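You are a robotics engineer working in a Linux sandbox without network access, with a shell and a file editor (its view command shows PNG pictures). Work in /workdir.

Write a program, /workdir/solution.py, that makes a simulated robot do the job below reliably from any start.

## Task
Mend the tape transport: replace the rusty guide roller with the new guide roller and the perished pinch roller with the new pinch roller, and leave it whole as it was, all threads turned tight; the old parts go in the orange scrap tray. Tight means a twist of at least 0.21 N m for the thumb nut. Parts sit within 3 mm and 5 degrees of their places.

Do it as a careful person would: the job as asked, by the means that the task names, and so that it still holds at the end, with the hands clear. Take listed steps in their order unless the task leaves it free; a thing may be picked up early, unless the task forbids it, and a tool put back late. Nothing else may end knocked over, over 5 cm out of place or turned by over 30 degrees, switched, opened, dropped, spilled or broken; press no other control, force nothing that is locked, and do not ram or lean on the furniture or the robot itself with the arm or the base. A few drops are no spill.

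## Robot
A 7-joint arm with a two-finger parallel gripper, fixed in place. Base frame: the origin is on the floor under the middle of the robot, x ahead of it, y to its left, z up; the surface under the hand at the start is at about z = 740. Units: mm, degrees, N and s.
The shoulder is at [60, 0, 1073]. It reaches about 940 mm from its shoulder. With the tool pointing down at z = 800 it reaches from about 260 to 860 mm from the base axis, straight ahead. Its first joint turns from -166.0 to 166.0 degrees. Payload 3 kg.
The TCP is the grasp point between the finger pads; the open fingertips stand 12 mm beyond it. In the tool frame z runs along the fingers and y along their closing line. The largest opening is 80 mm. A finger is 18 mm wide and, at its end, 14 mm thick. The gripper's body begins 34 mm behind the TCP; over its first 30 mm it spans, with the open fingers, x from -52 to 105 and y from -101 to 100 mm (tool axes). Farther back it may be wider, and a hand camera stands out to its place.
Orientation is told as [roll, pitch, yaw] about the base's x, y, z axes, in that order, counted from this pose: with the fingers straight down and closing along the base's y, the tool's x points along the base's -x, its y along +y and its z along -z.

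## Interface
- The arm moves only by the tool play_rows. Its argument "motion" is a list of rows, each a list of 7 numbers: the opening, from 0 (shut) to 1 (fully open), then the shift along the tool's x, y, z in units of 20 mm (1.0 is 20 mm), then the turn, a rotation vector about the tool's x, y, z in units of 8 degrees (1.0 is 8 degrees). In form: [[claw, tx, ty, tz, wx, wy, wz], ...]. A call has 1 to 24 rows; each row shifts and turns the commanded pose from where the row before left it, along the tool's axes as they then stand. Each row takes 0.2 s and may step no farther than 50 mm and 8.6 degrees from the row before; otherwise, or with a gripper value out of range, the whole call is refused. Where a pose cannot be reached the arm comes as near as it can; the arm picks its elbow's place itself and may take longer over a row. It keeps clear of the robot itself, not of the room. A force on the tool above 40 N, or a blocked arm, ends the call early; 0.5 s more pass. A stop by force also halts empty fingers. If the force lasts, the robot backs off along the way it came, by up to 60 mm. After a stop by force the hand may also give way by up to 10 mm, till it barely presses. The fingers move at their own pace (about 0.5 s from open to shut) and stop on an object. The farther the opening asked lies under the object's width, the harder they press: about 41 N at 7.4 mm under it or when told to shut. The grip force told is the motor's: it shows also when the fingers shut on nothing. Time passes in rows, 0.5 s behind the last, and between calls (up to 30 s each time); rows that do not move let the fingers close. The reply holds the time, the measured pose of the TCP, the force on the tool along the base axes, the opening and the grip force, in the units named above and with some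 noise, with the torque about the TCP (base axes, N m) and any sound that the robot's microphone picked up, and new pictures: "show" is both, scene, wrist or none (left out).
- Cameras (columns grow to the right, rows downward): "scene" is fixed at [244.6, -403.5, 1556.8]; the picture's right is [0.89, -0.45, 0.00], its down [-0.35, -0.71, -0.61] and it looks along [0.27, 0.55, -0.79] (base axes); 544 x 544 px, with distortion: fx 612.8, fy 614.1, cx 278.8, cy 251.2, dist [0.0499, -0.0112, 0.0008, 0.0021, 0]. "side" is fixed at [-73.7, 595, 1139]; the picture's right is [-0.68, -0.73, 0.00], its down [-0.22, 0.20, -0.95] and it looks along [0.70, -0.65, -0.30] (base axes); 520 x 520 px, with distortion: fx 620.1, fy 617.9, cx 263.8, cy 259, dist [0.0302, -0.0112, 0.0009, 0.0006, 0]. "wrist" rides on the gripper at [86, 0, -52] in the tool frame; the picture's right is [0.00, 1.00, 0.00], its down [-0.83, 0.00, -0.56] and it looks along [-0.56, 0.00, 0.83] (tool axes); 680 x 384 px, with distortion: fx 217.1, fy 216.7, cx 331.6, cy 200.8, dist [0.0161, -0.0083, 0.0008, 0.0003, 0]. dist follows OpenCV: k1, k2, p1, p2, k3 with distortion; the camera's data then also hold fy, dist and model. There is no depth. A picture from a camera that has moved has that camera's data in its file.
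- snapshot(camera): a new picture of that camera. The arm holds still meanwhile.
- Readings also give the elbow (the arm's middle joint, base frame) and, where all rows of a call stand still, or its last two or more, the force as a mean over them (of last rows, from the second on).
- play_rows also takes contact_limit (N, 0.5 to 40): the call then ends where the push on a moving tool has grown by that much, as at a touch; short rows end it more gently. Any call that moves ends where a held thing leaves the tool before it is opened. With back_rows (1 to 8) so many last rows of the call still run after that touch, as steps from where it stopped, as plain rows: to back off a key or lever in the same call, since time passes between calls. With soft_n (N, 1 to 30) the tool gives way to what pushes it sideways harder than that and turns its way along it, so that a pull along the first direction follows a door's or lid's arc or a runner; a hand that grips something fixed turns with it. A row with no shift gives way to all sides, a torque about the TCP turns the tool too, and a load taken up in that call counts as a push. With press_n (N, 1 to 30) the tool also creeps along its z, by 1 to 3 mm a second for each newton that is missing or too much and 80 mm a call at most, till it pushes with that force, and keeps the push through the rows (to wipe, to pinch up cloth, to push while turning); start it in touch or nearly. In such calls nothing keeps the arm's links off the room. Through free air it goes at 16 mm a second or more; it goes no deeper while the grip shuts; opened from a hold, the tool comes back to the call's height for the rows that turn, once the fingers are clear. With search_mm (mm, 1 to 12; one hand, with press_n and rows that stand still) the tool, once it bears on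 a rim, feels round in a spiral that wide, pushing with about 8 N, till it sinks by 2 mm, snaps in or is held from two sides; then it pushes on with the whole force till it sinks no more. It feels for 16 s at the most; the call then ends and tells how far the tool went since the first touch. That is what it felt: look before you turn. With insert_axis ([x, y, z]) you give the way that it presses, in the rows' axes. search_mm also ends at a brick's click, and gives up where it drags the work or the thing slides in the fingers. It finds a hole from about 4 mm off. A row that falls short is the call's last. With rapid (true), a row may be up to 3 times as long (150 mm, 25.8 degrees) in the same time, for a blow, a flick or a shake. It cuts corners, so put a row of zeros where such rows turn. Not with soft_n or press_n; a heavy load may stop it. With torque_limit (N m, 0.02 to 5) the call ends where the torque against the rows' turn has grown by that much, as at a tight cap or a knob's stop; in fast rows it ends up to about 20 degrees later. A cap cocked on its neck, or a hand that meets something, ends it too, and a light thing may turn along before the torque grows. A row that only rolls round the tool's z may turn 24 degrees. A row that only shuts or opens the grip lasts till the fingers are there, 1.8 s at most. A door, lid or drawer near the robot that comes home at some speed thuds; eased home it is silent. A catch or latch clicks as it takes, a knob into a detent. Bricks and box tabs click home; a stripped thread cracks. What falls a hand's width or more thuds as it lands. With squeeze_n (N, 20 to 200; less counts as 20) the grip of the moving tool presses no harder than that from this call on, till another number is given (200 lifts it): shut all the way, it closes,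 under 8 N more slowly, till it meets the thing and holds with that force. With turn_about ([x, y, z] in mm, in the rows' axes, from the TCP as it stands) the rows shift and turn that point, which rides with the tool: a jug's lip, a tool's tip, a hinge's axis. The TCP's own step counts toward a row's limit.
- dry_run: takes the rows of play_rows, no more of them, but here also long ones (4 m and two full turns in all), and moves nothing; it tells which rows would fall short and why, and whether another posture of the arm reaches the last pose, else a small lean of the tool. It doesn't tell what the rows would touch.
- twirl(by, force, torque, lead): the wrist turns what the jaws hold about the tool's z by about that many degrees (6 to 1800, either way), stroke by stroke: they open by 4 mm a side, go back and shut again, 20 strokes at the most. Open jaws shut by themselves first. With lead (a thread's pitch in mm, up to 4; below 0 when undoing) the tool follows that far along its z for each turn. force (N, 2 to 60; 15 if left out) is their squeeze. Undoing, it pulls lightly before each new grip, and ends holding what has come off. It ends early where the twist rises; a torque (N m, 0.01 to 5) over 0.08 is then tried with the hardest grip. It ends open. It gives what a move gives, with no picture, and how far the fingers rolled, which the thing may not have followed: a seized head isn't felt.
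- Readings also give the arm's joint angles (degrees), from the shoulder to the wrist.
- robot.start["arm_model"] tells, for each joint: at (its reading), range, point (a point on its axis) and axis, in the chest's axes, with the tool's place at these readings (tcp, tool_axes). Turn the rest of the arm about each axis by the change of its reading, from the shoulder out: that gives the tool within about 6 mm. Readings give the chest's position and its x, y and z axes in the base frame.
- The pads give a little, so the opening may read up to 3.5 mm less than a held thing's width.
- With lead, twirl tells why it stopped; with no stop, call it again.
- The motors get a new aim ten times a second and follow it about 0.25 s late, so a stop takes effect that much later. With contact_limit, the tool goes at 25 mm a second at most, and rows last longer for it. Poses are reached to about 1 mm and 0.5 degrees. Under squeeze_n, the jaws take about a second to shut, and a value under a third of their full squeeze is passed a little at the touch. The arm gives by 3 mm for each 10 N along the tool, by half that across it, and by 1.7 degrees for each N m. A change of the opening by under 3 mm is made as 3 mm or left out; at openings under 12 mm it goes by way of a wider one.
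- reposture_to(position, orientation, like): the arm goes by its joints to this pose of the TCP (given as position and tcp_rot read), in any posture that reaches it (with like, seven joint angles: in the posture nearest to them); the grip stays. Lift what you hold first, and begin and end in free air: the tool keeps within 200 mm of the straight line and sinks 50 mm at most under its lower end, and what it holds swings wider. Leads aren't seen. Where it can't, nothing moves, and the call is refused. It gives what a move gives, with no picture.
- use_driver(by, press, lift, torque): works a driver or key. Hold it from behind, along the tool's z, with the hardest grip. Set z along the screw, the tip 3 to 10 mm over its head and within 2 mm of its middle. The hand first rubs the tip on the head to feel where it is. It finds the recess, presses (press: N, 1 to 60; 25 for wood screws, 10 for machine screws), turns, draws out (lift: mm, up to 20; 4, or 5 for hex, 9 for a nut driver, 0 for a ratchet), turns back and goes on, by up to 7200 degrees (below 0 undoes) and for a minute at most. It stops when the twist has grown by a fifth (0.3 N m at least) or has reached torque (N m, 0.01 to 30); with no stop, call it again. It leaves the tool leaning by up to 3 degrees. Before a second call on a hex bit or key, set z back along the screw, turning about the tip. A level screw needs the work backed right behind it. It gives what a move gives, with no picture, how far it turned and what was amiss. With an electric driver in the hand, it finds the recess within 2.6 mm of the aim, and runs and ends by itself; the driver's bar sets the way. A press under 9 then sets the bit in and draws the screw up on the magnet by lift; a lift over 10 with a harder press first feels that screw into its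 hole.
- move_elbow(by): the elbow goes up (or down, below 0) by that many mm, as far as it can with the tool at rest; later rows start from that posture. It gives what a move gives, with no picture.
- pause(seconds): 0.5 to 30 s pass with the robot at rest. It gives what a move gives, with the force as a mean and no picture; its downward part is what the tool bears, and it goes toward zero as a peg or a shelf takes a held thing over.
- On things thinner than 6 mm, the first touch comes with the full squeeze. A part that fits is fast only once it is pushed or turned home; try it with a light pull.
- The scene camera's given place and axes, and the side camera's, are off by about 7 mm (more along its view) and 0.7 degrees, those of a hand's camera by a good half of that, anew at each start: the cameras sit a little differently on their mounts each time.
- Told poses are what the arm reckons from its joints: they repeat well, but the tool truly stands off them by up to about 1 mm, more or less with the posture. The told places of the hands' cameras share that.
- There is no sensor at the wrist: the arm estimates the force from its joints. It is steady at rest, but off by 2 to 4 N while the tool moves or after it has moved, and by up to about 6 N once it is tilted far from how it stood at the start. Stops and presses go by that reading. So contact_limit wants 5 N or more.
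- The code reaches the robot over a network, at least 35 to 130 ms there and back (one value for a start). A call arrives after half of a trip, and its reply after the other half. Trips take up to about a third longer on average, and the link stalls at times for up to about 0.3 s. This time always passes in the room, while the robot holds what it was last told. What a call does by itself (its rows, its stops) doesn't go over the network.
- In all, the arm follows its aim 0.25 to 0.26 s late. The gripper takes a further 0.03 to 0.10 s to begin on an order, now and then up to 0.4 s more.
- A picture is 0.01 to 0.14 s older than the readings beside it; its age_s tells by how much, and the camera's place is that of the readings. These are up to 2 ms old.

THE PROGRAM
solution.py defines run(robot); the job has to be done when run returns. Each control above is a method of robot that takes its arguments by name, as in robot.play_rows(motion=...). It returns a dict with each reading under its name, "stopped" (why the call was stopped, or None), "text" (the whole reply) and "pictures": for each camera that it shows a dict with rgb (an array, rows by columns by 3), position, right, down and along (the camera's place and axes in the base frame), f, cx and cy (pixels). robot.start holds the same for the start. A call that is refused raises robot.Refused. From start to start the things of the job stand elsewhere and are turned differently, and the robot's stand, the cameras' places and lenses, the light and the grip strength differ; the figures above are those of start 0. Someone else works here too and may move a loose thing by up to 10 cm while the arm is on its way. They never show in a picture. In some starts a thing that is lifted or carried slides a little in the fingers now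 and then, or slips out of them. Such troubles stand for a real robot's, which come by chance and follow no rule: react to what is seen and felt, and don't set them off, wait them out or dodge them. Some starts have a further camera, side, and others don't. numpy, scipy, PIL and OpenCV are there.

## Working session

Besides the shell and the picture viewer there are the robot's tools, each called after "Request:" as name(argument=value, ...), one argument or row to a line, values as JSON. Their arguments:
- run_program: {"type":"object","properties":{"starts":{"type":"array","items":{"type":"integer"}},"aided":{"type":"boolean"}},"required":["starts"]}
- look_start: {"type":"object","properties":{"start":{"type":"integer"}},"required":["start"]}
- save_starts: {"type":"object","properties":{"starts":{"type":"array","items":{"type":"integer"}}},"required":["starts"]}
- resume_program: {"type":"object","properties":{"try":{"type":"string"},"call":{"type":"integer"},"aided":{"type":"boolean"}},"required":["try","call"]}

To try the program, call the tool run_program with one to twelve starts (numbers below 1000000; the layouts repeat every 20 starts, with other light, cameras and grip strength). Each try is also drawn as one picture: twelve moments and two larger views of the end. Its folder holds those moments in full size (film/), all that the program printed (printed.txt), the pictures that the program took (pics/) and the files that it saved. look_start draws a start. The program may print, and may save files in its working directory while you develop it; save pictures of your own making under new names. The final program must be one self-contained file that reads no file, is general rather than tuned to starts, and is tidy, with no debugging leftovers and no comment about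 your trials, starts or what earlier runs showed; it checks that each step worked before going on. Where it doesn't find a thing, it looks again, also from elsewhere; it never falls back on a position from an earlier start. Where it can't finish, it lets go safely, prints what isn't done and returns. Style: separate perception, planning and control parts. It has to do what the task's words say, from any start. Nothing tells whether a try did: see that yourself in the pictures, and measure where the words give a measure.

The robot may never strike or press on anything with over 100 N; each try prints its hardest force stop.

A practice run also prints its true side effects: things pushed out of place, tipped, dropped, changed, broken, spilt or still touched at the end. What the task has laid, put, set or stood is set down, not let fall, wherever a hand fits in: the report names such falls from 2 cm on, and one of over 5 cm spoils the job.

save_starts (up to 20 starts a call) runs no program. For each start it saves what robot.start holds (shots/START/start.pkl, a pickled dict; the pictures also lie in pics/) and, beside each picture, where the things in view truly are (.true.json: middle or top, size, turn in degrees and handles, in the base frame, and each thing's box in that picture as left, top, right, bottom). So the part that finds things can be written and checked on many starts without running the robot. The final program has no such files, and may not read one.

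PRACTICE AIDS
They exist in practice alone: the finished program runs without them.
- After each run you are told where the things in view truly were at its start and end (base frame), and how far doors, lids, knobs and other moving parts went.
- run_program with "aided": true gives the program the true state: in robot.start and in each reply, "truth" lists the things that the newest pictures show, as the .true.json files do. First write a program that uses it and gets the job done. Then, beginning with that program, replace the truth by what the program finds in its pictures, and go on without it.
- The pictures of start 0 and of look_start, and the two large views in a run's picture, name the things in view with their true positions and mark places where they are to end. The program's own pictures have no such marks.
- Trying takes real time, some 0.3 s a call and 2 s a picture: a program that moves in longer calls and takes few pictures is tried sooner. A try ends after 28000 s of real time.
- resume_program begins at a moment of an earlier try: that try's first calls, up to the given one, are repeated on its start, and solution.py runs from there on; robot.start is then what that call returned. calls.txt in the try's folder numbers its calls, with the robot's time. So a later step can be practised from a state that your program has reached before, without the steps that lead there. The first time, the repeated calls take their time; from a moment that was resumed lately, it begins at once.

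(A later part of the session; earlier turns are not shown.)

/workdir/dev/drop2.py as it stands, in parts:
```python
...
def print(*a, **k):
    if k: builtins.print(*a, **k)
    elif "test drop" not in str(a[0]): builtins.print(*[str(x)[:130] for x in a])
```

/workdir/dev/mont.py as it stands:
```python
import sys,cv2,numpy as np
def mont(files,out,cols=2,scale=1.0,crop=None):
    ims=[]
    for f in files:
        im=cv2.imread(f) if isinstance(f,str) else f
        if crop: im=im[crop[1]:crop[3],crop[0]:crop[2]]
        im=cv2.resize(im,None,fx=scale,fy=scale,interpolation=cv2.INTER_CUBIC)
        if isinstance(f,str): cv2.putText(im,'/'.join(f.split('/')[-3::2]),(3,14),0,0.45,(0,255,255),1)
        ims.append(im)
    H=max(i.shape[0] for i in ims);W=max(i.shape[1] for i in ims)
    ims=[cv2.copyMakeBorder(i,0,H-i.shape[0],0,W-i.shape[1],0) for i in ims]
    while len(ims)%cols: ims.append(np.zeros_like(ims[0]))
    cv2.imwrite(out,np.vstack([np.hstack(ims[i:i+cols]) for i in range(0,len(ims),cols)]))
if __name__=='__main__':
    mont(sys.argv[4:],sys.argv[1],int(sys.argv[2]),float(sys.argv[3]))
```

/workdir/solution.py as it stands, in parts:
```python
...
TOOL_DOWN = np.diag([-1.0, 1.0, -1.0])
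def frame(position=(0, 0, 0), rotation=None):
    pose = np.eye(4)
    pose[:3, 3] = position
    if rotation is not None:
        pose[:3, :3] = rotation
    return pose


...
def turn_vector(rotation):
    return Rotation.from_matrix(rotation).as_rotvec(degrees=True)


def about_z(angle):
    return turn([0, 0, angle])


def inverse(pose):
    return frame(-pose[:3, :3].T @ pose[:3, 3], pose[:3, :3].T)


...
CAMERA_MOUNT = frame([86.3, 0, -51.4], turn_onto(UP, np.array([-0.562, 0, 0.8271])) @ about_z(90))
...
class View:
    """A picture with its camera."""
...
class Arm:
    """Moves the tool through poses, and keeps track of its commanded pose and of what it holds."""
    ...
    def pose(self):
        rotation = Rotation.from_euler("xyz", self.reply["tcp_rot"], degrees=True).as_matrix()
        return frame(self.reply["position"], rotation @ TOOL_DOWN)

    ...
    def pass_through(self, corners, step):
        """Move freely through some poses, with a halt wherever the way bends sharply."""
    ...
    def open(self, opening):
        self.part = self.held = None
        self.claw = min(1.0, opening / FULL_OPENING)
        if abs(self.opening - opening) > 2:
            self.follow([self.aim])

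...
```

```bash
cd /workdir && cat src/70_arm.py src/80_job.py
```

```text
# ======================================================================================
# Control
# ======================================================================================

SQUEEZE = 40.0      # on the nut the pads slip at this grip before the thread is harmed
TOUCH = 8.0         # the push that counts as a touch


class Mishap(Exception):
    """A step didn't go as planned, and may be tried again."""


class Dropped(Mishap):
    """The part that was held is no longer in the fingers."""


class Stuck(Exception):
    """The job can't be finished."""


def row_between(start, goal, claw):
    step = inverse(start) @ goal
    return [round(float(value), 6) for value in (claw, *(step[:3, 3] / 20), *(turn_vector(step[:3, :3]) / 8))]


class Arm:
    """Moves the tool through poses, and keeps track of its commanded pose and of what it holds."""

    def __init__(self, robot):
        self.robot, self.reply = robot, robot.start
        self.aim = self.pose
        self.claw = min(1.0, self.opening / FULL_OPENING)
        self.part = None        # the part in the fingers
        self.gripped = None     # its pose in the tool's frame when it was taken
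        self.held = None        # and as last seen

    @property
    def pose(self):
        rotation = Rotation.from_euler("xyz", self.reply["tcp_rot"], degrees=True).as_matrix()
        return frame(self.reply["position"], rotation @ TOOL_DOWN)

    @property
    def opening(self):
        return self.reply["grip_width"]

    @property
    def contorted(self):
        """Whether the shoulder has wound so far round that the arm may run into a joint's end."""
        return abs(self.reply["joint angles"][2]) > 95

    def note(self, reply):
        self.reply = reply
        if self.part is not None and (self.opening < 3 or "left the tool" in (reply["stopped"] or "")):
            self.aim = self.pose
            raise Dropped(f"the {self.part.name} left the fingers")

    def follow(self, poses, **limits):
        """Play a row to each pose; return whether the end was reached without a stop."""
        for first in range(0, len(poses), 24):
            chunk = [self.aim] + poses[first:first + 24]
            rows = [row_between(a, b, self.claw) for a, b in zip(chunk, chunk[1:])]
            self.note(self.robot.play_rows(motion=rows, squeeze_n=SQUEEZE, **limits))
            stopped = self.reply["stopped"] or np.linalg.norm(self.pose[:3, 3] - chunk[-1][:3, 3]) > 8
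            self.aim = self.pose if stopped else chunk[-1]
            if stopped:
                return False
        return True

    def pass_through(self, corners, step):
        """Move freely through some poses, with a halt wherever the way bends sharply."""
        poses, last, way = [], self.aim, np.zeros(3)
        for corner in corners:
            shift = corner[:3, 3] - last[:3, 3]
            if np.linalg.norm(shift) > 4:
                if way.any() and angle_between(way, shift) > 50:
                    poses.append(last)
                way = shift
            poses += straight(last, corner, step)
            last = corner
        if not self.follow(poses):
            raise Mishap("the arm was stopped on its way")

    def unwind(self):
        """In free air, go back to the posture that has the elbow on top."""
        way = bearing(self.aim[:3, 3])
        like = [float(angle) for angle in (way, 0, 0, 130, 0, 50, way - wound_yaw(self.aim))]
        with suppress(self.robot.Refused):
            self.note(self.robot.reposture_to(position=self.reply["position"], orientation=self.reply["tcp_rot"],
                                              like=like))
            self.aim = self.pose

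    def feel(self, height, step=4.0, touch=TOUCH):
        """Move straight up or down by a height, or until a touch; return whether nothing was touched."""
        return self.follow(straight(self.aim, raised(self.aim, height), step), contact_limit=touch)

    def feel_round(self):
        """Press down lightly, feeling round for the hole while the load bears on a rim."""
        self.follow([self.aim] * 2, press_n=TOUCH, search_mm=2.5)
        self.aim = self.pose

    def rub(self, step):
        """From a touch on something, move sideways while pressing down on it lightly."""
        pressed = raised(self.aim, -2.0)
        self.follow([pressed] + straight(pressed, shifted(pressed, step), 3.0), contact_limit=2 * TOUCH)

    def home_in(self, goal, actual):
        """Take out most of the error between where the tool was seen to be and its goal."""
        self.aim = nudged(self.aim, 0.75 * difference(actual, self.aim))
        self.pass_through([goal], 10.0)

    def settle(self, goal):
        """Make up for it if the arm has stopped short of a pose."""
        for _ in range(2):
            error = difference(self.pose, goal)
            if np.linalg.norm(error[:3]) < 1.0 and np.linalg.norm(error[3:]) < 0.7:
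                break
            self.home_in(goal, self.pose)

    def roll(self, angle, lift, **limits):
        """Turn about the tool's own axis by a yaw, rising by lift on the way."""
        count = int(np.ceil(abs(angle) / 23.5))
        poses = [self.aim @ frame([0, 0, -lift * share], about_z(-angle * share))
                 for share in np.arange(1, count + 1) / count]
        return self.follow(poses, **limits)

    def twist_on(self):
        """Turn a small step the way that tightens a thread under the hand; return the torque that is read then."""
        self.follow([self.aim @ frame(rotation=about_z(5.0))] * 2)
        return self.reply["torque"][2]

    def open(self, opening):
        self.part = self.held = None
        self.claw = min(1.0, opening / FULL_OPENING)
        if abs(self.opening - opening) > 2:
            self.follow([self.aim])

    def shut(self):
        self.claw = 0.0
        self.follow([self.aim])

    def hold(self, part, held):
        self.part, self.gripped, self.held = part, held, held

    def reaches(self, goal):
        """Whether the arm can go to a pose from where it is."""
        if tilt_of(goal) > 178 and NEAREST < np.hypot(*goal[:2, 3]) < FARTHEST:
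            return True
        way = sweep(self.aim, raised(goal, 60.0), 60.0)
        poses = way[:-1:1 + len(way) // 20] + [way[-1], goal]
        reply = self.robot.dry_run(motion=[row_between(a, b, self.claw) for a, b in zip(poses, poses[1:])])
        return "short" not in reply["text"]


class Worker:
    """The skills that the job is made of: looking, taking, setting down and fitting."""
    HOVER = 60.0

    def __init__(self, robot):
        self.arm = Arm(robot)
        self.eyes = Eyes(robot, self.arm)
        self.table = None

    @property
    def scene(self):
        return self.eyes.scene

    # Moving

    def loads(self):
        arm = self.arm
        if arm.part is None:
            return [(EMPTY_HAND, np.eye(4))]
        return [(hand_shape(round(arm.opening)), np.eye(4)), (arm.part.shape, arm.held)]

    def take_route(self, goal):
        route = plan_route(self.arm.aim, goal, self.loads(), Obstacles(self.scene))
        self.arm.pass_through(route, 25.0 if self.arm.part else 40.0)

    def travel(self, goal):
        if self.arm.contorted:
            self.take_route(high_pose(self.arm.aim))
            self.arm.unwind()
        self.take_route(goal)
        self.arm.settle(goal)

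    def clear_above(self, tool, least):
        """The pose above a tool pose, by at least some height, that can be travelled to."""
        return raised(tool, Obstacles(self.scene).lowest_clear(tool, self.loads(), tool[2, 3] + least) - tool[2, 3])

    def lower_to(self, goal, short, beyond=0.0):
        """Feel down to a pose; the tool may stop short of it, or go beyond it, by the given amounts."""
        above = self.clear_above(goal, 10.0)
        self.travel(above)
        if self.arm.feel(goal[2, 3] + 4 - above[2, 3]):
            self.arm.feel(-4 - beyond, step=1.5)
        if self.arm.pose[2, 3] > goal[2, 3] + short:
            self.scene.blocked.append(goal)
            raise Mishap("something is in the way")

    def withdraw(self):
        """Feel straight up until the hand and its load are clear."""
        height = self.clear_above(self.arm.aim, 0.0)[2, 3] - self.arm.aim[2, 3]
        return height < 1 or self.arm.feel(height, step=5.0)

    def look_from(self, tool):
        self.travel(self.clear_above(tool, 0.0))
        self.eyes.look()

    # Looking

    def survey(self, plate):
        """Look at the transport from all round, which also tells how the hand's camera sits."""
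        self.eyes.scene = Scene(plate)
        self.arm.open(FULL_OPENING)
        self.look_from(viewpoint(plate[:3, 3], 200, 0))
        sighting = find_assembly(self.eyes.view, TABLE)
        if sighting is None or sighting.score < FAINT:
            return False
        self.eyes.scene = Scene(level(sighting.pose))
        views = [self.eyes.view]
        for yaw in (-70, 10, 90, 165):
            self.look_from(viewpoint(place(self.scene.plate, [0, -27, 0]), 104, yaw))
            views.append(self.eyes.view)
        for view in views:
            view.in_front = [(finger_shape(self.arm.opening), view.tool, 5.0)]
        correction, sighting = calibrate(views, self.scene.plate, self.arm.opening)
        if sighting.score < SURE:
            return False
        self.eyes.scene, self.eyes.correction = Scene(sighting.pose), correction
        return True

    def find_transport(self):
        """Find the transport in the first pictures, or else in new ones from other places."""
        robot = self.arm.robot
        views = [View(picture) for picture in robot.start["pictures"].values()]
        for lookout in sweep_poses(self.arm.aim):
            best = clearest(find_assembly(view, TABLE) for view in views)
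            if best and best.score >= FAINT and self.survey(level(best.pose)):
                return
            risen = raised(self.arm.aim, lookout[2, 3] - self.arm.aim[2, 3])
            self.arm.pass_through(sweep(risen, lookout, 40.0), 40.0)
            views = [self.eyes.take(camera) for camera in robot.start["pictures"]]
        raise Stuck("the tape transport wasn't found")

    def take_stock(self):
        """Map the bare table, and find the tray, the board and the new rollers."""
        self.look_from(viewpoint(place(self.scene.plate, [0, -90, 0]), 180, 130))
        self.table = BareTable(self.scene.plate, self.eyes.view)
        self.table.add(self.eyes.view)
        self.look_from(viewpoint(self.scene.plate[:3, 3], 200, 0))
        self.table.add(self.eyes.view)
        if not self.eyes.check_support(TRAY):
            self.look_for_support(TRAY)
        if not self.eyes.check_support(BOARD):
            self.look_for_support(BOARD)
        board = self.scene.poses[BOARD][:3, 3]
        self.look_from(viewpoint(board, 150, 0))
        self.eyes.check_support(BOARD)
        self.table.add(self.eyes.view)
        for part in (NEW_PINCH, NEW_GUIDE):
            self.scene.lost[part] = board
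            self.eyes.search(part, board, 150)

    def look_for_support(self, shape):
        for _, tool in search_poses(self.scene.poses.get(shape, self.scene.plate)[:3, 3], self.scene):
            self.look_from(raised(tool, 40))
            if self.eyes.check_support(shape):
                return
        raise Stuck(f"the {shape.name} wasn't found")

    def look_for(self, part):
        """Search for a part from several places, and make sure of it from close by."""
        if part.shape in self.scene.poses and self.inspect(part):
            return
        for middle, tool in search_poses(self.scene.lost[part], self.scene):
            self.look_from(tool)
            self.eyes.check_around(middle, part)
            if self.eyes.search(part, middle, 160, HINT) and self.inspect(part):
                return
        raise Stuck(f"the {part.name} wasn't found")

    def check_around(self, point, part, needed):
        if needed in self.eyes.check_around(point, part):
            self.look_for_support(needed)
            raise Mishap(f"the {needed.name} had to be looked for")

    def recheck(self, part):
        """Bring a part and what is round it up to date with the newest picture."""
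        self.check_around(self.scene.poses[part.shape][:3, 3], part, PLATE if self.scene.is_on_pin(part) else None)
        if not self.eyes.check_part(part):
            return False
        self.scene.lost.pop(part, None)
        return True

    def inspect(self, part):
        """Look at a part from close by, from a second side if need be; return whether it is there."""
        self.arm.open(FULL_OPENING)
        for yaw in looking_yaws(self.arm.aim):
            self.look_from(viewpoint(self.scene.poses[part.shape][:3, 3], self.HOVER + 5, yaw))
            if self.recheck(part):
                return True
        self.scene.lose(part)
        return False

    # Taking

    def aim_at(self, part):
        """Hover over a part until a picture bears out the plan for taking it; return that plan."""
        self.arm.open(FULL_OPENING)
        before = None
        for _ in range(8):
            grasp, opening = plan_grasp(part, self.scene, self.arm.aim, self.arm.reaches)
            if grasp is not None:
                if before is not None and flat_distance(grasp[:3, 3], before[:3, 3]) < 10:
                    return grasp, opening
                self.look_from(raised(grasp, self.HOVER))
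            elif before is not None:
                self.drag(part)
            if not ((grasp is not None and self.recheck(part)) or self.inspect(part)):
                raise Mishap(f"the {part.name} isn't where it was")
            before = self.arm.aim
        raise Mishap(f"the {part.name} isn't yet where it can be taken")

    def drag(self, part):
        """Draw a loose part a little way out of a tight spot, with the shut fingers on top of it."""
        press, step = plan_dragging(part, self.scene, self.table, self.arm.aim, self.arm.reaches)
        if press is None or self.scene.is_on_pin(part):
            raise Mishap(f"the hand doesn't fit round the {part.name}")
        self.arm.shut()
        self.lower_to(press, short=6.0, beyond=8.0)
        self.arm.rub(step)
        self.scene.move(part.shape, shifted(self.scene.poses[part.shape], step))
        self.withdraw()

    def grip(self, part):
        self.arm.shut()
        if not 5 < self.arm.opening < part.width + 2:
            raise Mishap(f"the fingers missed the {part.name}")
        self.arm.hold(part, squared(part, inverse(self.arm.pose) @ self.scene.poses.pop(part.shape)))

    def release(self):
        part = self.arm.part
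        self.scene.move(part.shape, upright(part, self.arm.pose @ self.arm.held))
        self.arm.open(opening_for(part))

    def pick_up(self, part):
        grasp, opening = self.aim_at(part)
        self.arm.open(opening)
        self.lower_to(grasp, short=2.5)
        if part is NUT and self.scene.is_on_pin(NUT):
            self.unscrew()
        else:
            self.grip(part)
        bottom = self.arm.aim[2, 3]
        if not (self.arm.feel(4.5, step=1.5) and self.withdraw()):
            self.arm.feel(bottom - self.arm.aim[2, 3])
            self.release()
            raise Mishap(f"the {part.name} didn't come free")
        self.eyes.look()
        self.eyes.check_held()

    # Setting down

    def set_down(self, part, plan, support=None):
        """Stand the held part where a plan says, having looked at the place."""
        before = None
        for _ in range(4):
            tool = plan()
            if tool is None:
                raise Mishap(f"there is no room for the {part.name}")
            if before is not None and flat_distance(tool[:3, 3], before[:3, 3]) < 20:
                break
            self.look_from(raised(tool, 35))
            self.eyes.check_held()
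            self.check_around((tool @ self.arm.held)[:3, 3], part, support)
            before = tool
        self.lower_to(tool, short=6.0, beyond=1.5)
        self.release()
        self.withdraw()

    def set_aside(self, part):
        arm = self.arm
        self.set_down(part, lambda: plan_setting_aside(part, arm.held, self.scene, self.table, arm.aim, arm.reaches))

    def scrap(self, part):
        arm = self.arm
        self.set_down(part, lambda: plan_scrapping(part, arm.held, self.scene, arm.aim, arm.reaches), TRAY)

    # Fitting

    def line_up(self, part, height):
        """Bring the held part to a height over its seat, as the pictures show both."""
        arm = self.arm
        for _ in range(4):
            self.eyes.look()
            if not (self.eyes.check_held() and self.eyes.check_support(PLATE)):
                raise Mishap(f"the {part.name} and its pin weren't seen together")
            goal = raised(seating_pose(part, arm.held, self.scene, yaw_of(arm.aim)), height)
            error = difference(self.eyes.view.tool, goal)
            if np.linalg.norm(error[:2]) < 0.7 and abs(error[2]) < 3 and np.linalg.norm(error[3:]) < 0.7:
                return
            if np.linalg.norm(error[:2]) > 6:
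                self.travel(goal)
            else:
                arm.home_in(goal, self.eyes.view.tool)

    def rise_over_seat(self, part):
        return (self.arm.pose @ self.arm.held)[2, 3] - self.scene.seat(part)[2, 3]

    def fit(self, part):
        """Slide the held part down its pin; screw it down if it is the nut."""
        arm = self.arm
        if skew_of(part, arm.held) > MOST_SKEW:
            return self.set_aside(part)
        yaws = [bearing(self.scene.plate[:3, 3]) + STROKE_START + STROKE] if part is NUT else range(0, 360, 10)
        tool = plan_seating(part, arm.held, self.scene, arm.aim, arm.reaches, yaws)
        if tool is None:
            return self.set_aside(part)
        clearance = part.pin_top - part.seat[2, 3] + part.height / 2 + 6
        self.travel(self.clear_above(tool, clearance))
        self.line_up(part, clearance)
        if not self.slide_on(part):
            self.scene.blocked.append(tool)
            raise Mishap(f"the {part.name} didn't slide down its pin")
        if part is NUT:
            self.screw_down()
        else:
            self.release()
        self.withdraw()

    def slide_on(self, part):
        """Lower the lined-up part over its pin; return whether it went as far as it can."""
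        rest, play, beyond = (NUT_RISE, 1.5, 6.0) if part is NUT else (0.0, 2.5, 1.5)
        self.arm.feel(rest - beyond - self.rise_over_seat(part), step=3.0)
        if self.rise_over_seat(part) > rest + 0.6 * play:
            self.arm.feel_round()
        return self.rise_over_seat(part) <= rest + play

    # The thumb nut

    def surround_nut(self, yaw, rise):
        """Turn the open hand round the nut to a yaw, counted from its bearing, ready to grip it.

        The nut's rise over its seat follows from the turns better than from the hand's readings.
        """
        nut = raised(self.scene.poses[NUT.shape], np.clip(rise, 0, NUT_RISE) - self.scene.off_seat(NUT)[1])
        self.scene.move(NUT.shape, nut)
        angle = bearing(nut[:3, 3]) + yaw - wound_yaw(self.arm.aim)
        if abs(angle) > 3 and not self.arm.roll(angle, 0.0, torque_limit=0.45):
            raise Mishap("the hand was stopped while turning round the nut")
        self.arm.settle(tool_pose(nut[:3, 3] + NUT.grip_height * UP, yaw_of(self.arm.aim)))

    def unscrew(self):
        """Undo the nut stroke by stroke; end holding it.

        A nut that has caught on the very start of its thread jams, unless it is first run on a little.
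        """
        self.scene.tightened = False
        start = np.clip(self.scene.off_seat(NUT)[1], 1.0, NUT_RISE) - 1.0
        if start > 2.0:
            self.surround_nut(STROKE_START + STROKE, NUT_RISE)
            self.grip(NUT)
            self.arm.roll(-STROKE, -STROKE_LEAD, torque_limit=1.6 * TIGHT)
        for rise in np.arange(start, NUT_RISE + 1.2, STROKE_LEAD):
            if self.arm.part:
                self.release()
            self.surround_nut(STROKE_START, rise)
            self.grip(NUT)
            if not self.arm.roll(STROKE, STROKE_LEAD):
                self.release()
                raise Mishap("the nut didn't turn")

    def screw_down(self):
        """Run the held nut down its thread until it bears, then tighten it."""
        rise = NUT_RISE
        while not self.scene.tightened:
            if rise < -4:
                raise Mishap("the nut doesn't draw tight")
            if not self.arm.part:
                self.surround_nut(STROKE_START + STROKE, rise)
                self.grip(NUT)
            start = wound_yaw(self.arm.aim)
            free = self.arm.roll(-STROKE, -STROKE_LEAD, torque_limit=1.6 * TIGHT)
            self.release()
            rise -= PITCH * max(start - wound_yaw(self.arm.aim), 90) / 360
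            if rise < (-1.0 if free else 2.0):
                self.scene.tightened = self.tighten(rise)

    def tighten(self, rise):
        """Turn the nut on in small steps; return whether the twist rose well beyond tight.

        The torque reading has an offset, so the same steps are first made with open fingers.
        """
        self.surround_nut(STROKE_START + 0.8 * STROKE, rise)
        offset = np.mean([self.arm.twist_on() for _ in range(5)])
        self.grip(NUT)
        twists, tight = [], False
        while len(twists) < (12 if tight else 20):
            twists.append(self.arm.twist_on() - offset)
            tight = any(np.mean(pair) > 1.35 * TIGHT for pair in zip(twists, twists[1:-2]))
        self.release()
        return tight

    # Whole steps

    def recover(self, mishap):
        """Get the hand clear after a mishap, and forget the place of a part that was dropped."""
        arm = self.arm
        if isinstance(mishap, Dropped):
            self.scene.lost[arm.part] = (arm.pose @ arm.held)[:3, 3]
            arm.open(opening_for(arm.part))
        elif arm.part is None and arm.opening < 25:
            arm.open(25.0)
        self.withdraw()

    def carry_out(self, step):
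        """Deliver a step's part, as often as it takes, until a picture shows that it has arrived."""
        part, mishap = step.part, None
        self.scene.blocked.clear()
        for _ in range(ATTEMPTS):
            try:
                if mishap:
                    self.recover(mishap)
                mishap = None
                if self.arm.part is None:
                    if part in self.scene.lost:
                        self.look_for(part)
                    if step.arrived(self.scene, part):
                        if self.inspect(part) and step.arrived(self.scene, part):
                            return
                        continue
                    self.pick_up(part)
                step.deliver(self, part)
            except Mishap as error:
                print(f"Trying again: {error}.")
                mishap = error
        raise Stuck(f"the {part.name} couldn't be brought to its place")

    def stand_clear(self):
        """Put down whatever is still held, and lift the open hand clear of everything."""
        arm = self.arm
        with suppress(Stuck, Mishap, arm.robot.Refused):
            if arm.part:
                self.withdraw()
                self.set_aside(arm.part)
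        with suppress(Mishap, arm.robot.Refused):
            if arm.part:
                arm.feel(-120.0)
        with suppress(arm.robot.Refused):
            arm.open(max(arm.opening, opening_for(arm.part) if arm.part else 0))
            arm.feel(max(TABLE + 220 - arm.aim[2, 3], 10.0), step=5.0)


Step = namedtuple("Step", "words part deliver arrived")
STEPS = (
    Step("take off the thumb nut", NUT, Worker.set_aside, Scene.is_set_aside),
    Step("take off the bridge", BRIDGE, Worker.set_aside, Scene.is_set_aside),
    Step("scrap the rusty guide roller", OLD_GUIDE, Worker.scrap, Scene.leaves_room),
    Step("fit the new guide roller", NEW_GUIDE, Worker.fit, Scene.is_seated),
    Step("scrap the perished pinch roller", OLD_PINCH, Worker.scrap, Scene.is_scrapped),
    Step("fit the new pinch roller", NEW_PINCH, Worker.fit, Scene.is_seated),
    Step("put the bridge back", BRIDGE, Worker.fit, Scene.is_seated),
    Step("screw the thumb nut tight", NUT, Worker.fit, Scene.is_tight),
    Step("make sure that the rusty guide roller is in the tray", OLD_GUIDE, Worker.scrap, Scene.is_scrapped),
    Step("make sure that the perished pinch roller is in the tray", OLD_PINCH, Worker.scrap, Scene.is_scrapped),
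)


def run(robot):
    worker, waiting = Worker(robot), list(STEPS)
    try:
        worker.find_transport()
        worker.take_stock()
        while waiting:
            worker.carry_out(waiting[0])
            waiting.pop(0)
        print("The tape transport is mended.")
    except (Stuck, Mishap, robot.Refused) as error:
        print(f"Stopped: {error}. Not done: {'; '.join(step.words for step in waiting)}.")
    worker.stand_clear()
```

```bash
cd /workdir && cat dev/core.py dev/cal.py && ls shots && ls runs | tail -15 && ls runs/037_start1001 runs/037_start1001/pics | head -50 && cat runs/037_start1001/calls.txt | head -30
```

```text
import glob,os
_src=''.join(open(f).read() for f in sorted(glob.glob('/workdir/src/*.py')))
open('/tmp/solution_dev.py','w').write(_src)
exec(compile(_src,'/tmp/solution_dev.py','exec'))
import pickle,json,sys,time
sys.path.insert(0,'/workdir/dev')
from mont import mont
np.set_printoptions(precision=2,suppress=True,linewidth=200)
def overlay(view,items,scale=3,crop=None,pad=25,text=''):
    im=cv2.resize(np.clip(view.image,0,255).astype(np.uint8)[:,:,::-1],None,fx=scale,fy=scale,interpolation=cv2.INTER_CUBIC)
    allp=[]
    for shape,pose in items:
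        e,at,n=view.visible_edges(shape,pose)
        allp.append(at)
        for p,c in zip(at,e.cue):
            cv2.circle(im,tuple(np.round(((p+.5)*scale-.5)*16).astype(int)),12,[(255,0,0),(255,255,0),(0,255,0),(255,0,255),(0,0,255)][c],-1,cv2.LINE_AA,4)
    if crop=='auto':
        a=np.concatenate(allp)
        if len(a)==0: return im[:50,:50]
        crop=(*np.maximum(a.min(0)-pad,0).astype(int),*(a.max(0)+pad).astype(int))
    if crop: im=im[int(crop[1]*scale):int(crop[3]*scale),int(crop[0]*scale):int(crop[2]*scale)].copy()
    if text: cv2.putText(im,text,(2,12),0,0.42,(0,255,255),1)
    return im
STARTS6=(0,1,2,3,4,5,7,9,10,12,16,18)
def load6(s): return pickle.load(open(f'/workdir/runs/006_start{s}/log.pkl','rb'))
def truth_of(l): return {t['name']:t for t in l['truth']}
SHAPES={s.name:s for s in (PLATE,TRAY,BOARD,LEAFLET,*[p.shape for p in PARTS])}
BYNAME={p.name:p for p in PARTS}
def runviews(run):
    V=pickle.load(open(f'/workdir/runs/{run}/views.pkl','rb'))
    for v in V: v['run']=run
    return V
class FakeArm: pass
def eyes_of(v):
    if 'png' in v: rgb=cv2.imdecode(v['png'],1)
    else:
        f=[f for f in sorted(glob.glob(f"/workdir/runs/{v['run']}/pics/*_wrist.json")) if np.allclose(json.load(open(f))['position'],v['pic']['position'],atol=.06)][0]
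        rgb=cv2.imread(f[:-4]+'png')[:,:,::-1].copy()
    pic=dict(v['pic'],rgb=rgb)
    a=FakeArm(); a.opening=v['opening']; a.part=BYNAME.get(v['part']); a.held=v['held']
    e=Eyes(None,a); e.correction=v['correction']; e.newest=View(pic,v['correction'])
    e.scene=Scene(v['poses']['plate']); e.scene.poses={SHAPES[n]:p for n,p in v['poses'].items()}
    return e
from core import *
def pic(f):
    d=json.load(open(f[:-3]+'json')); d['rgb']=cv2.imread(f)[:,:,::-1].copy(); return d
def survey_views(run,k=0):
    fs=[f for f in sorted(glob.glob(f'/workdir/runs/{run}/pics/*_wrist.png'))][1:]
    return [View(pic(f)) for f in fs[6*k:6*k+5]]
if __name__=='__main__':
    ims=[]
    for k in range(3):
        views=survey_views(sys.argv[1],k); s=find_assembly(views[0],TABLE); print('first',s.score,s.pose[:3,3])
        for v in views: v.in_front=[(finger_shape(80),v.tool,5.0)]
        c,s=calibrate(views,level(s.pose),80.0); print(round(s.score,2),difference(c,np.eye(4)),s.pose[:3,3])
        for v in views: v.pose=v.told@c
        print('  asm',np.array([edge_support(v,ASSEMBLY,s.pose) for v in views]))
        if k==0: ims=[overlay(v,[(ASSEMBLY,s.pose)],1) for v in views[1:3]]
        for v in views: v.in_front=[]
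        print('  pads',np.array([edge_support(v,pad_shape(80.),v.tool) for v in views]))
        if k==0: ims.append(cv2.resize(overlay(views[1],[(pad_shape(80.),views[1].tool)],3,'auto',25),None,fx=1,fy=1))
    w=max(1360,ims[2].shape[1]); top=np.hstack(ims[:2]); pad=lambda a:cv2.copyMakeBorder(a,0,0,0,w-a.shape[1],0)
    cv2.imwrite('/tmp/a.png',np.vstack([pad(top),pad(ims[2])]))
0
1
10
1001
1008
11
12
13
14
15
16
17
18
19
2
2000
2001
2002
2003
2004
2005
2006
2007
2008
2009
2010
2011
2012
2013
2014
2015
2016
2017
3
4
5
6
7
8
9
034_start27
035_start23
035_start27
036_start23
036_start31
037_start1000
037_start1001
037_start1002
037_start1003
037_start1004
037_start1005
037_start1006
037_start1007
037_start1008
037_start1009
runs/037_start1001:
calls.txt
film
film.png
pics
printed.txt
solution.py

runs/037_start1001/pics:
000_scene.json
000_scene.png
000_side.json
000_side.png
000_wrist.json
000_wrist.png
003_wrist.json
003_wrist.png
007_wrist.json
007_wrist.png
009_wrist.json
009_wrist.png
012_wrist.json
012_wrist.png
014_wrist.json
014_wrist.png
018_scene.json
018_scene.png
019_wrist.json
019_wrist.png
020_side.json
020_side.png
024_wrist.json
024_wrist.png
027_wrist.json
027_wrist.png
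030_wrist.json
030_wrist.png
033_wrist.json
033_wrist.png
035_wrist.json
035_wrist.png
039_scene.json
039_scene.png
040_wrist.json
040_wrist.png
041_side.json
041_side.png
049_wrist.json
049_wrist.png
052_wrist.json
1 12.0 s play_rows
2 12.1 s snapshot
3 20.9 s play_rows
4 21.6 s play_rows
5 21.6 s snapshot
6 25.0 s play_rows
7 25.0 s snapshot
8 28.4 s play_rows
9 28.4 s snapshot
10 31.4 s play_rows
11 31.4 s snapshot
12 39.6 s play_rows
13 40.4 s play_rows
14 40.4 s snapshot
15 40.5 s snapshot
16 40.5 s snapshot
17 53.6 s play_rows
18 54.3 s play_rows
19 54.4 s snapshot
20 62.3 s play_rows
21 62.4 s snapshot
22 65.7 s play_rows
23 66.5 s play_rows
24 66.5 s snapshot
25 69.9 s play_rows
26 69.9 s snapshot
27 72.9 s play_rows
28 73.0 s snapshot
29 81.8 s play_rows
30 84.5 s play_rows
```

```bash
cd /workdir && cat > /tmp/m.py <<'E'
import pickle,glob,sys,numpy as np
sys.path.insert(0,'/workdir')
from solution import *
np.set_printoptions(precision=2,suppress=True,linewidth=200)
for f in sorted(glob.glob('shots/*/start.pkl'),key=lambda s:int(s.split('/')[1])):
    s=pickle.load(open(f,'rb'))
    p=s['pictures']['wrist']
    v=View(p)
    rot=Rotation.from_euler("xyz", s["tcp_rot"], degrees=True).as_matrix()
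    T=frame(s['position'],rot@TOOL_DOWN)
    am=s['arm_model']
    M=inverse(T)@v.told
    print(f.split('/')[1],M[:3,3],turn_vector(CAMERA_MOUNT[:3,:3].T@M[:3,:3]),round(p['f'],1),p['rgb'].shape,s['position'],s['tcp_rot'])
print(s.keys()); print(p.keys()); print(am); print({k:v for k,v in p.items() if k!='rgb'})
E
python /tmp/m.py
```

```text
0 [ 85.7   -0.26 -51.5 ] [-0.02  0.07 -0.08] 217.1 (384, 680, 3) [437.0, 321.0, 1041.7] [0.1, 0.0, -0.1]
1 [ 86.     0.05 -51.5 ] [ 0.04  0.15 -0.04] 217.1 (384, 680, 3) [374.4, 308.7, 1074.7] [0.0, 0.0, -0.1]
2 [ 86.7  -0.5 -51.8] [-0.1  -0.   -0.05] 217.1 (384, 680, 3) [401.5, -272.3, 1015.9] [0.0, 0.0, 0.0]
3 [ 86.59   0.85 -51.45] [ 0.02 -0.    0.1 ] 217.1 (384, 680, 3) [396.4, -279.1, 1027.3] [0.0, 0.1, 0.1]
4 [ 86.9   0.2 -51.2] [ 0.01 -0.05  0.02] 217.1 (384, 680, 3) [178.9, 515.0, 1045.6] [0.0, 0.0, 0.0]
5 [ 86.7    0.75 -51.3 ] [-0.14 -0.04  0.09] 217.1 (384, 680, 3) [504.0, -132.8, 1102.7] [0.0, 0.0, 0.1]
6 [ 87.3    0.26 -51.5 ] [-0.04  0.03  0.03] 217.1 (384, 680, 3) [380.6, 301.1, 1035.3] [-0.1, 0.0, 0.1]
7 [ 86.41   0.75 -51.45] [-0.02 -0.04  0.04] 217.1 (384, 680, 3) [145.2, 382.8, 1057.4] [0.0, -0.1, 0.1]
8 [ 86.81   0.26 -51.35] [-0.04  0.07  0.1 ] 217.1 (384, 680, 3) [332.6, 449.7, 1062.0] [-0.1, -0.1, 0.1]
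9 [ 86.3   -0.51 -51.4 ] [ 0.03 -0.01 -0.08] 217.1 (384, 680, 3) [342.1, 443.3, 1053.4] [0.1, 0.0, 0.0]
10 [ 87.4  -0.3 -51.3] [-0.03  0.07 -0.11] 217.1 (384, 680, 3) [482.0, -56.4, 1033.6] [0.0, 0.0, 0.0]
11 [ 86.9   0.5 -51.6] [ 0.03 -0.06  0.1 ] 217.1 (384, 680, 3) [437.7, 209.4, 1046.9] [0.0, 0.0, 0.0]
12 [ 86.2   0.4 -51.3] [-0.05 -0.05 -0.02] 217.1 (384, 680, 3) [105.6, 441.1, 1061.3] [0.0, 0.0, 0.0]
13 [ 86.2   0.9 -51.2] [ 0.03  0.02 -0.02] 217.1 (384, 680, 3) [429.1, 225.7, 1030.4] [0.0, 0.0, 0.0]
14 [ 86.4    0.55 -51.2 ] [-0.   -0.01 -0.06] 217.1 (384, 680, 3) [427.4, -230.1, 1005.3] [0.0, 0.0, -0.1]
15 [ 86.8   0.1 -51.2] [ 0.02  0.03 -0.04] 217.1 (384, 680, 3) [392.7, 399.2, 1023.6] [0.0, 0.0, 0.0]
16 [ 85.5  -0.4 -51.3] [ 0.02 -0.11  0.06] 217.1 (384, 680, 3) [127.4, 375.8, 1080.8] [0.0, 0.0, 0.0]
17 [ 86.1   0.7 -51.4] [ 0.1  -0.02 -0.03] 217.1 (384, 680, 3) [416.5, 248.9, 1039.9] [0.0, 0.0, 0.0]
18 [ 85.8   0.5 -51.1] [-0.    0.03  0.03] 217.1 (384, 680, 3) [87.0, 490.1, 1062.6] [0.0, 0.0, 0.0]
19 [ 86.01  -0.71 -51.35] [ 0.12 -0.09 -0.12] 217.1 (384, 680, 3) [463.9, 247.9, 1082.6] [0.1, -0.1, 0.0]
1001 [ 82.3   -0.56 -44.7 ] [-0.08  0.03  0.02] 217.1 (384, 680, 3) [124.5, 450.5, 1087.6] [0.0, 0.0, 0.1]
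1008 [ 87.1   0.4 -51.7] [-0.07 -0.03 -0.07] 217.1 (384, 680, 3) [399.8, 93.7, 1066.9] [0.0, 0.0, 0.0]
2000 [ 86.8    0.55 -51.2 ] [-0.    0.09 -0.01] 217.1 (384, 680, 3) [373.1, 287.8, 1070.6] [0.0, 0.0, -0.1]
2001 [ 85.81  -0.25 -51.35] [0.09 0.09 0.04] 217.1 (384, 680, 3) [235.2, 358.3, 1043.4] [0.0, -0.1, 0.1]
2002 [ 86.6    0.35 -51.5 ] [-0.02 -0.06  0.07] 217.1 (384, 680, 3) [387.7, 68.6, 1090.9] [0.0, 0.0, -0.1]
2003 [ 86.2   0.6 -51.4] [ 0.02  0.12 -0.01] 217.1 (384, 680, 3) [557.6, -25.6, 1033.9] [0.0, 0.0, 0.0]
2004 [ 86.88   0.52 -51.2 ] [ 0.   -0.01  0.03] 217.1 (384, 680, 3) [362.9, 120.6, 1082.2] [-0.2, 0.2, 0.0]
2005 [ 86.8  -0.2 -51.4] [-0.02 -0.02  0.01] 217.1 (384, 680, 3) [371.6, -247.4, 1095.7] [0.0, 0.0, 0.0]
2006 [ 85.8  -0.2 -51.5] [-0.14 -0.06  0.02] 217.1 (384, 680, 3) [382.3, 299.3, 1100.2] [0.0, 0.0, 0.0]
2007 [ 85.89   0.36 -50.65] [-0.06 -0.09 -0.  ] 217.1 (384, 680, 3) [222.1, 393.8, 1064.1] [-0.1, 0.1, 0.1]
2008 [ 86.6  -0.7 -51.1] [ 0.03 -0.06  0.04] 217.1 (384, 680, 3) [370.3, 419.6, 1080.7] [0.0, 0.0, 0.0]
2009 [ 87.08   0.14 -51.3 ] [ 0.   -0.08 -0.05] 217.1 (384, 680, 3) [330.3, 355.9, 1088.7] [0.1, 0.2, -0.1]
2010 [ 86.19  -0.55 -51.15] [-0.1   0.07 -0.06] 217.1 (384, 680, 3) [363.1, -185.5, 1047.4] [0.0, 0.1, 0.1]
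2011 [ 85.59  -0.2  -51.45] [-0.08  0.08 -0.04] 217.1 (384, 680, 3) [528.7, 67.1, 1012.2] [0.0, 0.1, 0.0]
2012 [ 87.    0.2 -51.4] [ 0.04 -0.04 -0.01] 217.1 (384, 680, 3) [209.2, 373.3, 1101.6] [0.0, 0.0, 0.0]
2013 [ 85.7   0.2 -50.8] [-0.03 -0.03  0.02] 217.1 (384, 680, 3) [380.1, 411.2, 1029.5] [0.0, 0.0, 0.0]
2014 [ 86.5   0.2 -51.6] [-0.04 -0.09  0.1 ] 217.1 (384, 680, 3) [356.5, -328.8, 1077.7] [0.0, 0.0, 0.0]
2015 [ 85.9  -0.7 -51.5] [-0.01  0.    0.09] 217.1 (384, 680, 3) [120.2, 412.0, 1075.8] [0.0, 0.0, 0.0]
2016 [ 86.2   0.6 -51.5] [ 0.04 -0.03 -0.03] 217.1 (384, 680, 3) [78.5, 376.0, 1002.5] [0.0, 0.0, 0.0]
2017 [ 85.8    0.15 -51.2 ] [-0.12  0.02  0.  ] 217.1 (384, 680, 3) [410.7, 258.7, 1058.7] [0.0, 0.0, 0.1]
dict_keys(['stopped', 'text', 'time_s', 'position', 'tcp_rot', 'ft_force', 'torque', 'grip_width', 'grip_force', 'joint angles', 'elbow', 'chest position', 'chest axes', 'pictures', 'arm_model'])
dict_keys(['position', 'right', 'down', 'along', 'f', 'cx', 'cy', 'fy', 'dist', 'model', 'age_s', 'rgb'])
{'at': [34.47, -18.49, 1.83, 140.43, 0.66, 58.01, 35.79], 'range': [[-164.0, 164.0], [-99.0, 99.0], [-164.0, 164.0], [6.0, 174.0], [-164.0, 164.0], [-33.0, 179.0], [-209.0, 119.0]], 'point': [[60.0, 0.0, 0.0], [60.0, 0.0, 0.0], [-22.6, -56.7, 299.7], [40.4, -10.3, 325.8], [339.3, 206.9, 192.6], [339.3, 206.9, 192.6], [410.7, 258.4, 85.7]], 'axis': [[0.0, 0.0, 1.0], [-0.566, 0.8244, 0.0], [-0.2614, -0.1795, 0.9484], [-0.5907, 0.8068, -0.0101], [0.6878, 0.4969, -0.5292], [-0.5858, 0.8104, -0.0004], [0.0008, 0.0001, -1.0]], 'slides': [False, False, False, False, False, False, False], 'tcp': [410.8, 258.4, -14.3], 'tool_axes': [[-1.0, -0.0012, -0.0008], [-0.0012, 1.0, 0.0001], [0.0008, 0.0001, -1.0]]}
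{'position': array([ 324.9,  258.7, 1109.9]), 'right': array([-0.,  1.,  0.]), 'down': array([0.83, 0.  , 0.56]), 'along': array([ 0.56,  0.  , -0.83]), 'f': 217.1, 'cx': 331.6, 'cy': 200.8, 'fy': 216.7, 'dist': array([ 0.02, -0.01,  0.  ,  0.  ,  0.  ]), 'model': 'radial', 'age_s': 0.133}
```

```bash
cd /workdir && cp solution.py dev/final_037.py && cat dev/build.sh && cat > /tmp/probe_tail.py <<'E'

def run(robot):
    np.set_printoptions(precision=2,suppress=True,linewidth=200)
    arm=Arm(robot)
    print('start',(inverse(arm.pose)@View(robot.start['pictures']['wrist']).told)[:3,3])
    for k in range(4):
        for j in range(3):
            r=robot.snapshot(camera='wrist')
            if 'position' in r: arm.reply=r
            v=View(r['pictures']['wrist'])
            M=inverse(arm.pose)@v.told
            print(k,'position' in r,arm.pose[:3,3],v.told[:3,3],M[:3,3],turn_vector(CAMERA_MOUNT[:3,:3].T@M[:3,:3]))
        arm.pass_through([frame(arm.aim[:3,3]+[15,-20,-10],about_z(40)@arm.aim[:3,:3])],40)
    print(r['text'])
E
cat src/*.py /tmp/probe_tail.py > solution.py
```

```text
#!/bin/bash
cd /workdir; cat src/*.py > solution.py
for f in "$@"; do cat dev/$f.py >> solution.py; done
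python -m pyflakes solution.py 2>/dev/null | grep -v redefinition; python -m py_compile solution.py && wc -l solution.py
```

Request:
run_program(
  starts=[1001,16],
)

```text
start 1001: the program ran to its end; ended at 7 s after 16 calls; force stops 0; side effects: none; picture: runs/039_start1001/film.png
truly, at the start (base frame, mm): guide roller middle [212.0, 524.0, 761.0], turned 84.0 degrees; pinch roller middle [304.0, 470.0, 761.0], turned -84.0 degrees; roller bridge middle [425.0, 354.0, 803.0], turned -45.0 degrees; thumb nut middle [425.0, 354.0, 814.0], turned -45.0 degrees; rusty guide roller middle [392.0, 387.0, 786.0], turned -45.0 degrees; perished pinch roller middle [457.0, 322.0, 786.0], turned -45.0 degrees; orange scrap tray top [625.0, 208.0, 744.0], turned -63.0 degrees; roller board middle [288.0, 519.0, 750.0], turned -43.0 degrees
truly, at the end (base frame, mm): guide roller middle [212.0, 524.0, 761.0], turned 84.0 degrees; pinch roller middle [304.0, 470.0, 761.0], turned -84.0 degrees; roller bridge middle [425.0, 354.0, 803.0], turned -45.0 degrees; thumb nut middle [425.0, 354.0, 814.0], turned -45.0 degrees; rusty guide roller middle [392.0, 387.0, 786.0], turned -45.0 degrees; perished pinch roller middle [457.0, 322.0, 786.0], turned -45.0 degrees; orange scrap tray top [625.0, 208.0, 744.0], turned -63.0 degrees; roller board middle [288.0, 519.0, 750.0], turned -43.0 degrees; tape transport plate middle [449.0, 378.0, 777.0], turned -45.0 degrees
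start [ 82.3   -0.56 -44.7 ]
0 False [ 124.5  450.5 1087.6] [  42.3  449.7 1132.2] [ 82.2   -0.66 -44.6 ] [-0.1   0.04  0.01]
0 False [ 124.5  450.5 1087.6] [  42.4  449.7 1132.2] [ 82.1   -0.66 -44.6 ] [-0.1   0.04  0.01]
0 False [ 124.5  450.5 1087.6] [  42.4  449.7 1132.2] [ 82.1   -0.66 -44.6 ] [-0.1   0.03  0.02]
1 False [ 139.7  429.9 1078. ] [  77.   376.6 1122.8] [ 82.29   0.06 -44.8 ] [-0.05 -0.01  0.02]
1 False [ 139.7  429.9 1078. ] [  76.9  376.7 1122.7] [ 82.3   0.2 -44.7] [-0.04 -0.06  0.06]
1 False [ 139.7  429.9 1078. ] [  76.8  376.7 1122.7] [ 82.38   0.27 -44.7 ] [-0.04 -0.09  0.09]
2 False [ 154.5  410.4 1067.9] [ 140.2  329.4 1112.3] [ 82.1    0.37 -44.69] [-0.05 -0.06 -0.01]
2 False [ 154.5  410.4 1067.9] [ 140.1  329.5 1112.3] [ 82.01   0.49 -44.69] [-0.05 -0.1   0.03]
2 False [ 154.5  410.4 1067.9] [ 140.1  329.5 1112.3] [ 82.01   0.49 -44.69] [-0.04 -0.13  0.06]
3 False [ 169.9  390.4 1057.3] [ 210.5  318.9 1101.9] [ 82.06   0.88 -44.89] [ 0.04 -0.08 -0.06]
3 False [ 169.9  390.4 1057.3] [ 210.4  318.9 1102. ] [ 82.01   0.96 -44.99] [ 0.02 -0.12 -0.03]
3 False [ 169.9  390.4 1057.3] [ 210.4  319.  1102. ] [ 81.92   0.91 -44.99] [ 0.03 -0.15  0.01]
taken

start 16: the program ran to its end; ended at 8 s after 16 calls; force stops 0; side effects: none; picture: runs/039_start16/film.png
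truly, at the start (base frame, mm): guide roller middle [200.0, 572.0, 752.0], turned -42.0 degrees; pinch roller middle [91.0, 650.0, 761.0], turned 135.0 degrees; roller bridge middle [319.0, 460.0, 803.0], turned -45.0 degrees; thumb nut middle [319.0, 460.0, 814.0], turned -45.0 degrees; rusty guide roller middle [286.0, 493.0, 786.0], turned -45.0 degrees; perished pinch roller middle [351.0, 428.0, 786.0], turned -45.0 degrees; orange scrap tray top [547.0, 281.0, 744.0], turned -25.0 degrees; tape transport plate middle [343.0, 484.0, 777.0], turned -45.0 degrees; roller board middle [136.0, 663.0, 750.0], turned -51.0 degrees
truly, at the end (base frame, mm): guide roller middle [200.0, 572.0, 752.0], turned -42.0 degrees; pinch roller middle [91.0, 650.0, 761.0], turned 135.0 degrees; roller bridge middle [319.0, 460.0, 803.0], turned -45.0 degrees; thumb nut middle [319.0, 460.0, 814.0], turned -45.0 degrees; rusty guide roller middle [286.0, 493.0, 786.0], turned -45.0 degrees; perished pinch roller middle [351.0, 428.0, 786.0], turned -45.0 degrees; orange scrap tray top [547.0, 281.0, 744.0], turned -25.0 degrees; tape transport plate middle [343.0, 484.0, 777.0], turned -45.0 degrees
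start [ 85.5  -0.4 -51.3]
0 False [ 127.4  375.8 1080.8] [  41.9  375.4 1132.1] [ 85.5  -0.4 -51.3] [ 0.02 -0.12  0.09]
0 False [ 127.4  375.8 1080.8] [  42.   375.4 1132.1] [ 85.4  -0.4 -51.3] [ 0.02 -0.12  0.09]
0 False [ 127.4  375.8 1080.8] [  41.9  375.4 1132.1] [ 85.5  -0.4 -51.3] [ 0.02 -0.12  0.08]
1 False [ 142.2  355.5 1070.7] [  77.3  299.5 1122. ] [ 85.81  -0.7  -51.15] [ 0.   -0.18  0.11]
1 False [ 142.2  355.5 1070.7] [  77.2  299.5 1122.1] [ 85.88  -0.64 -51.25] [-0.   -0.22  0.16]
1 False [ 142.2  355.5 1070.7] [  77.2  299.6 1122.1] [ 85.82  -0.56 -51.25] [-0.   -0.26  0.2 ]
2 False [ 157.2  335.8 1061.5] [ 143.4  250.3 1112.7] [ 86.6   -0.78 -51.2 ] [ 0.04 -0.11  0.18]
2 False [ 157.2  335.8 1061.5] [ 143.3  250.3 1112.7] [ 86.62  -0.68 -51.2 ] [ 0.04 -0.16  0.24]
2 False [ 157.2  335.8 1061.5] [ 143.2  250.4 1112.7] [ 86.54  -0.56 -51.2 ] [ 0.06 -0.19  0.28]
3 False [ 172.2  315.8 1051.2] [ 216.1  240.3 1102. ] [ 87.07  -0.36 -51.26] [ 0.06 -0.05  0.15]
3 False [ 172.2  315.8 1051.2] [ 216.   240.4 1102. ] [ 86.93  -0.32 -51.26] [ 0.07 -0.08  0.2 ]
3 False [ 172.2  315.8 1051.2] [ 216.   240.3 1102. ] [ 87.02  -0.27 -51.26] [ 0.08 -0.12  0.25]
taken
```

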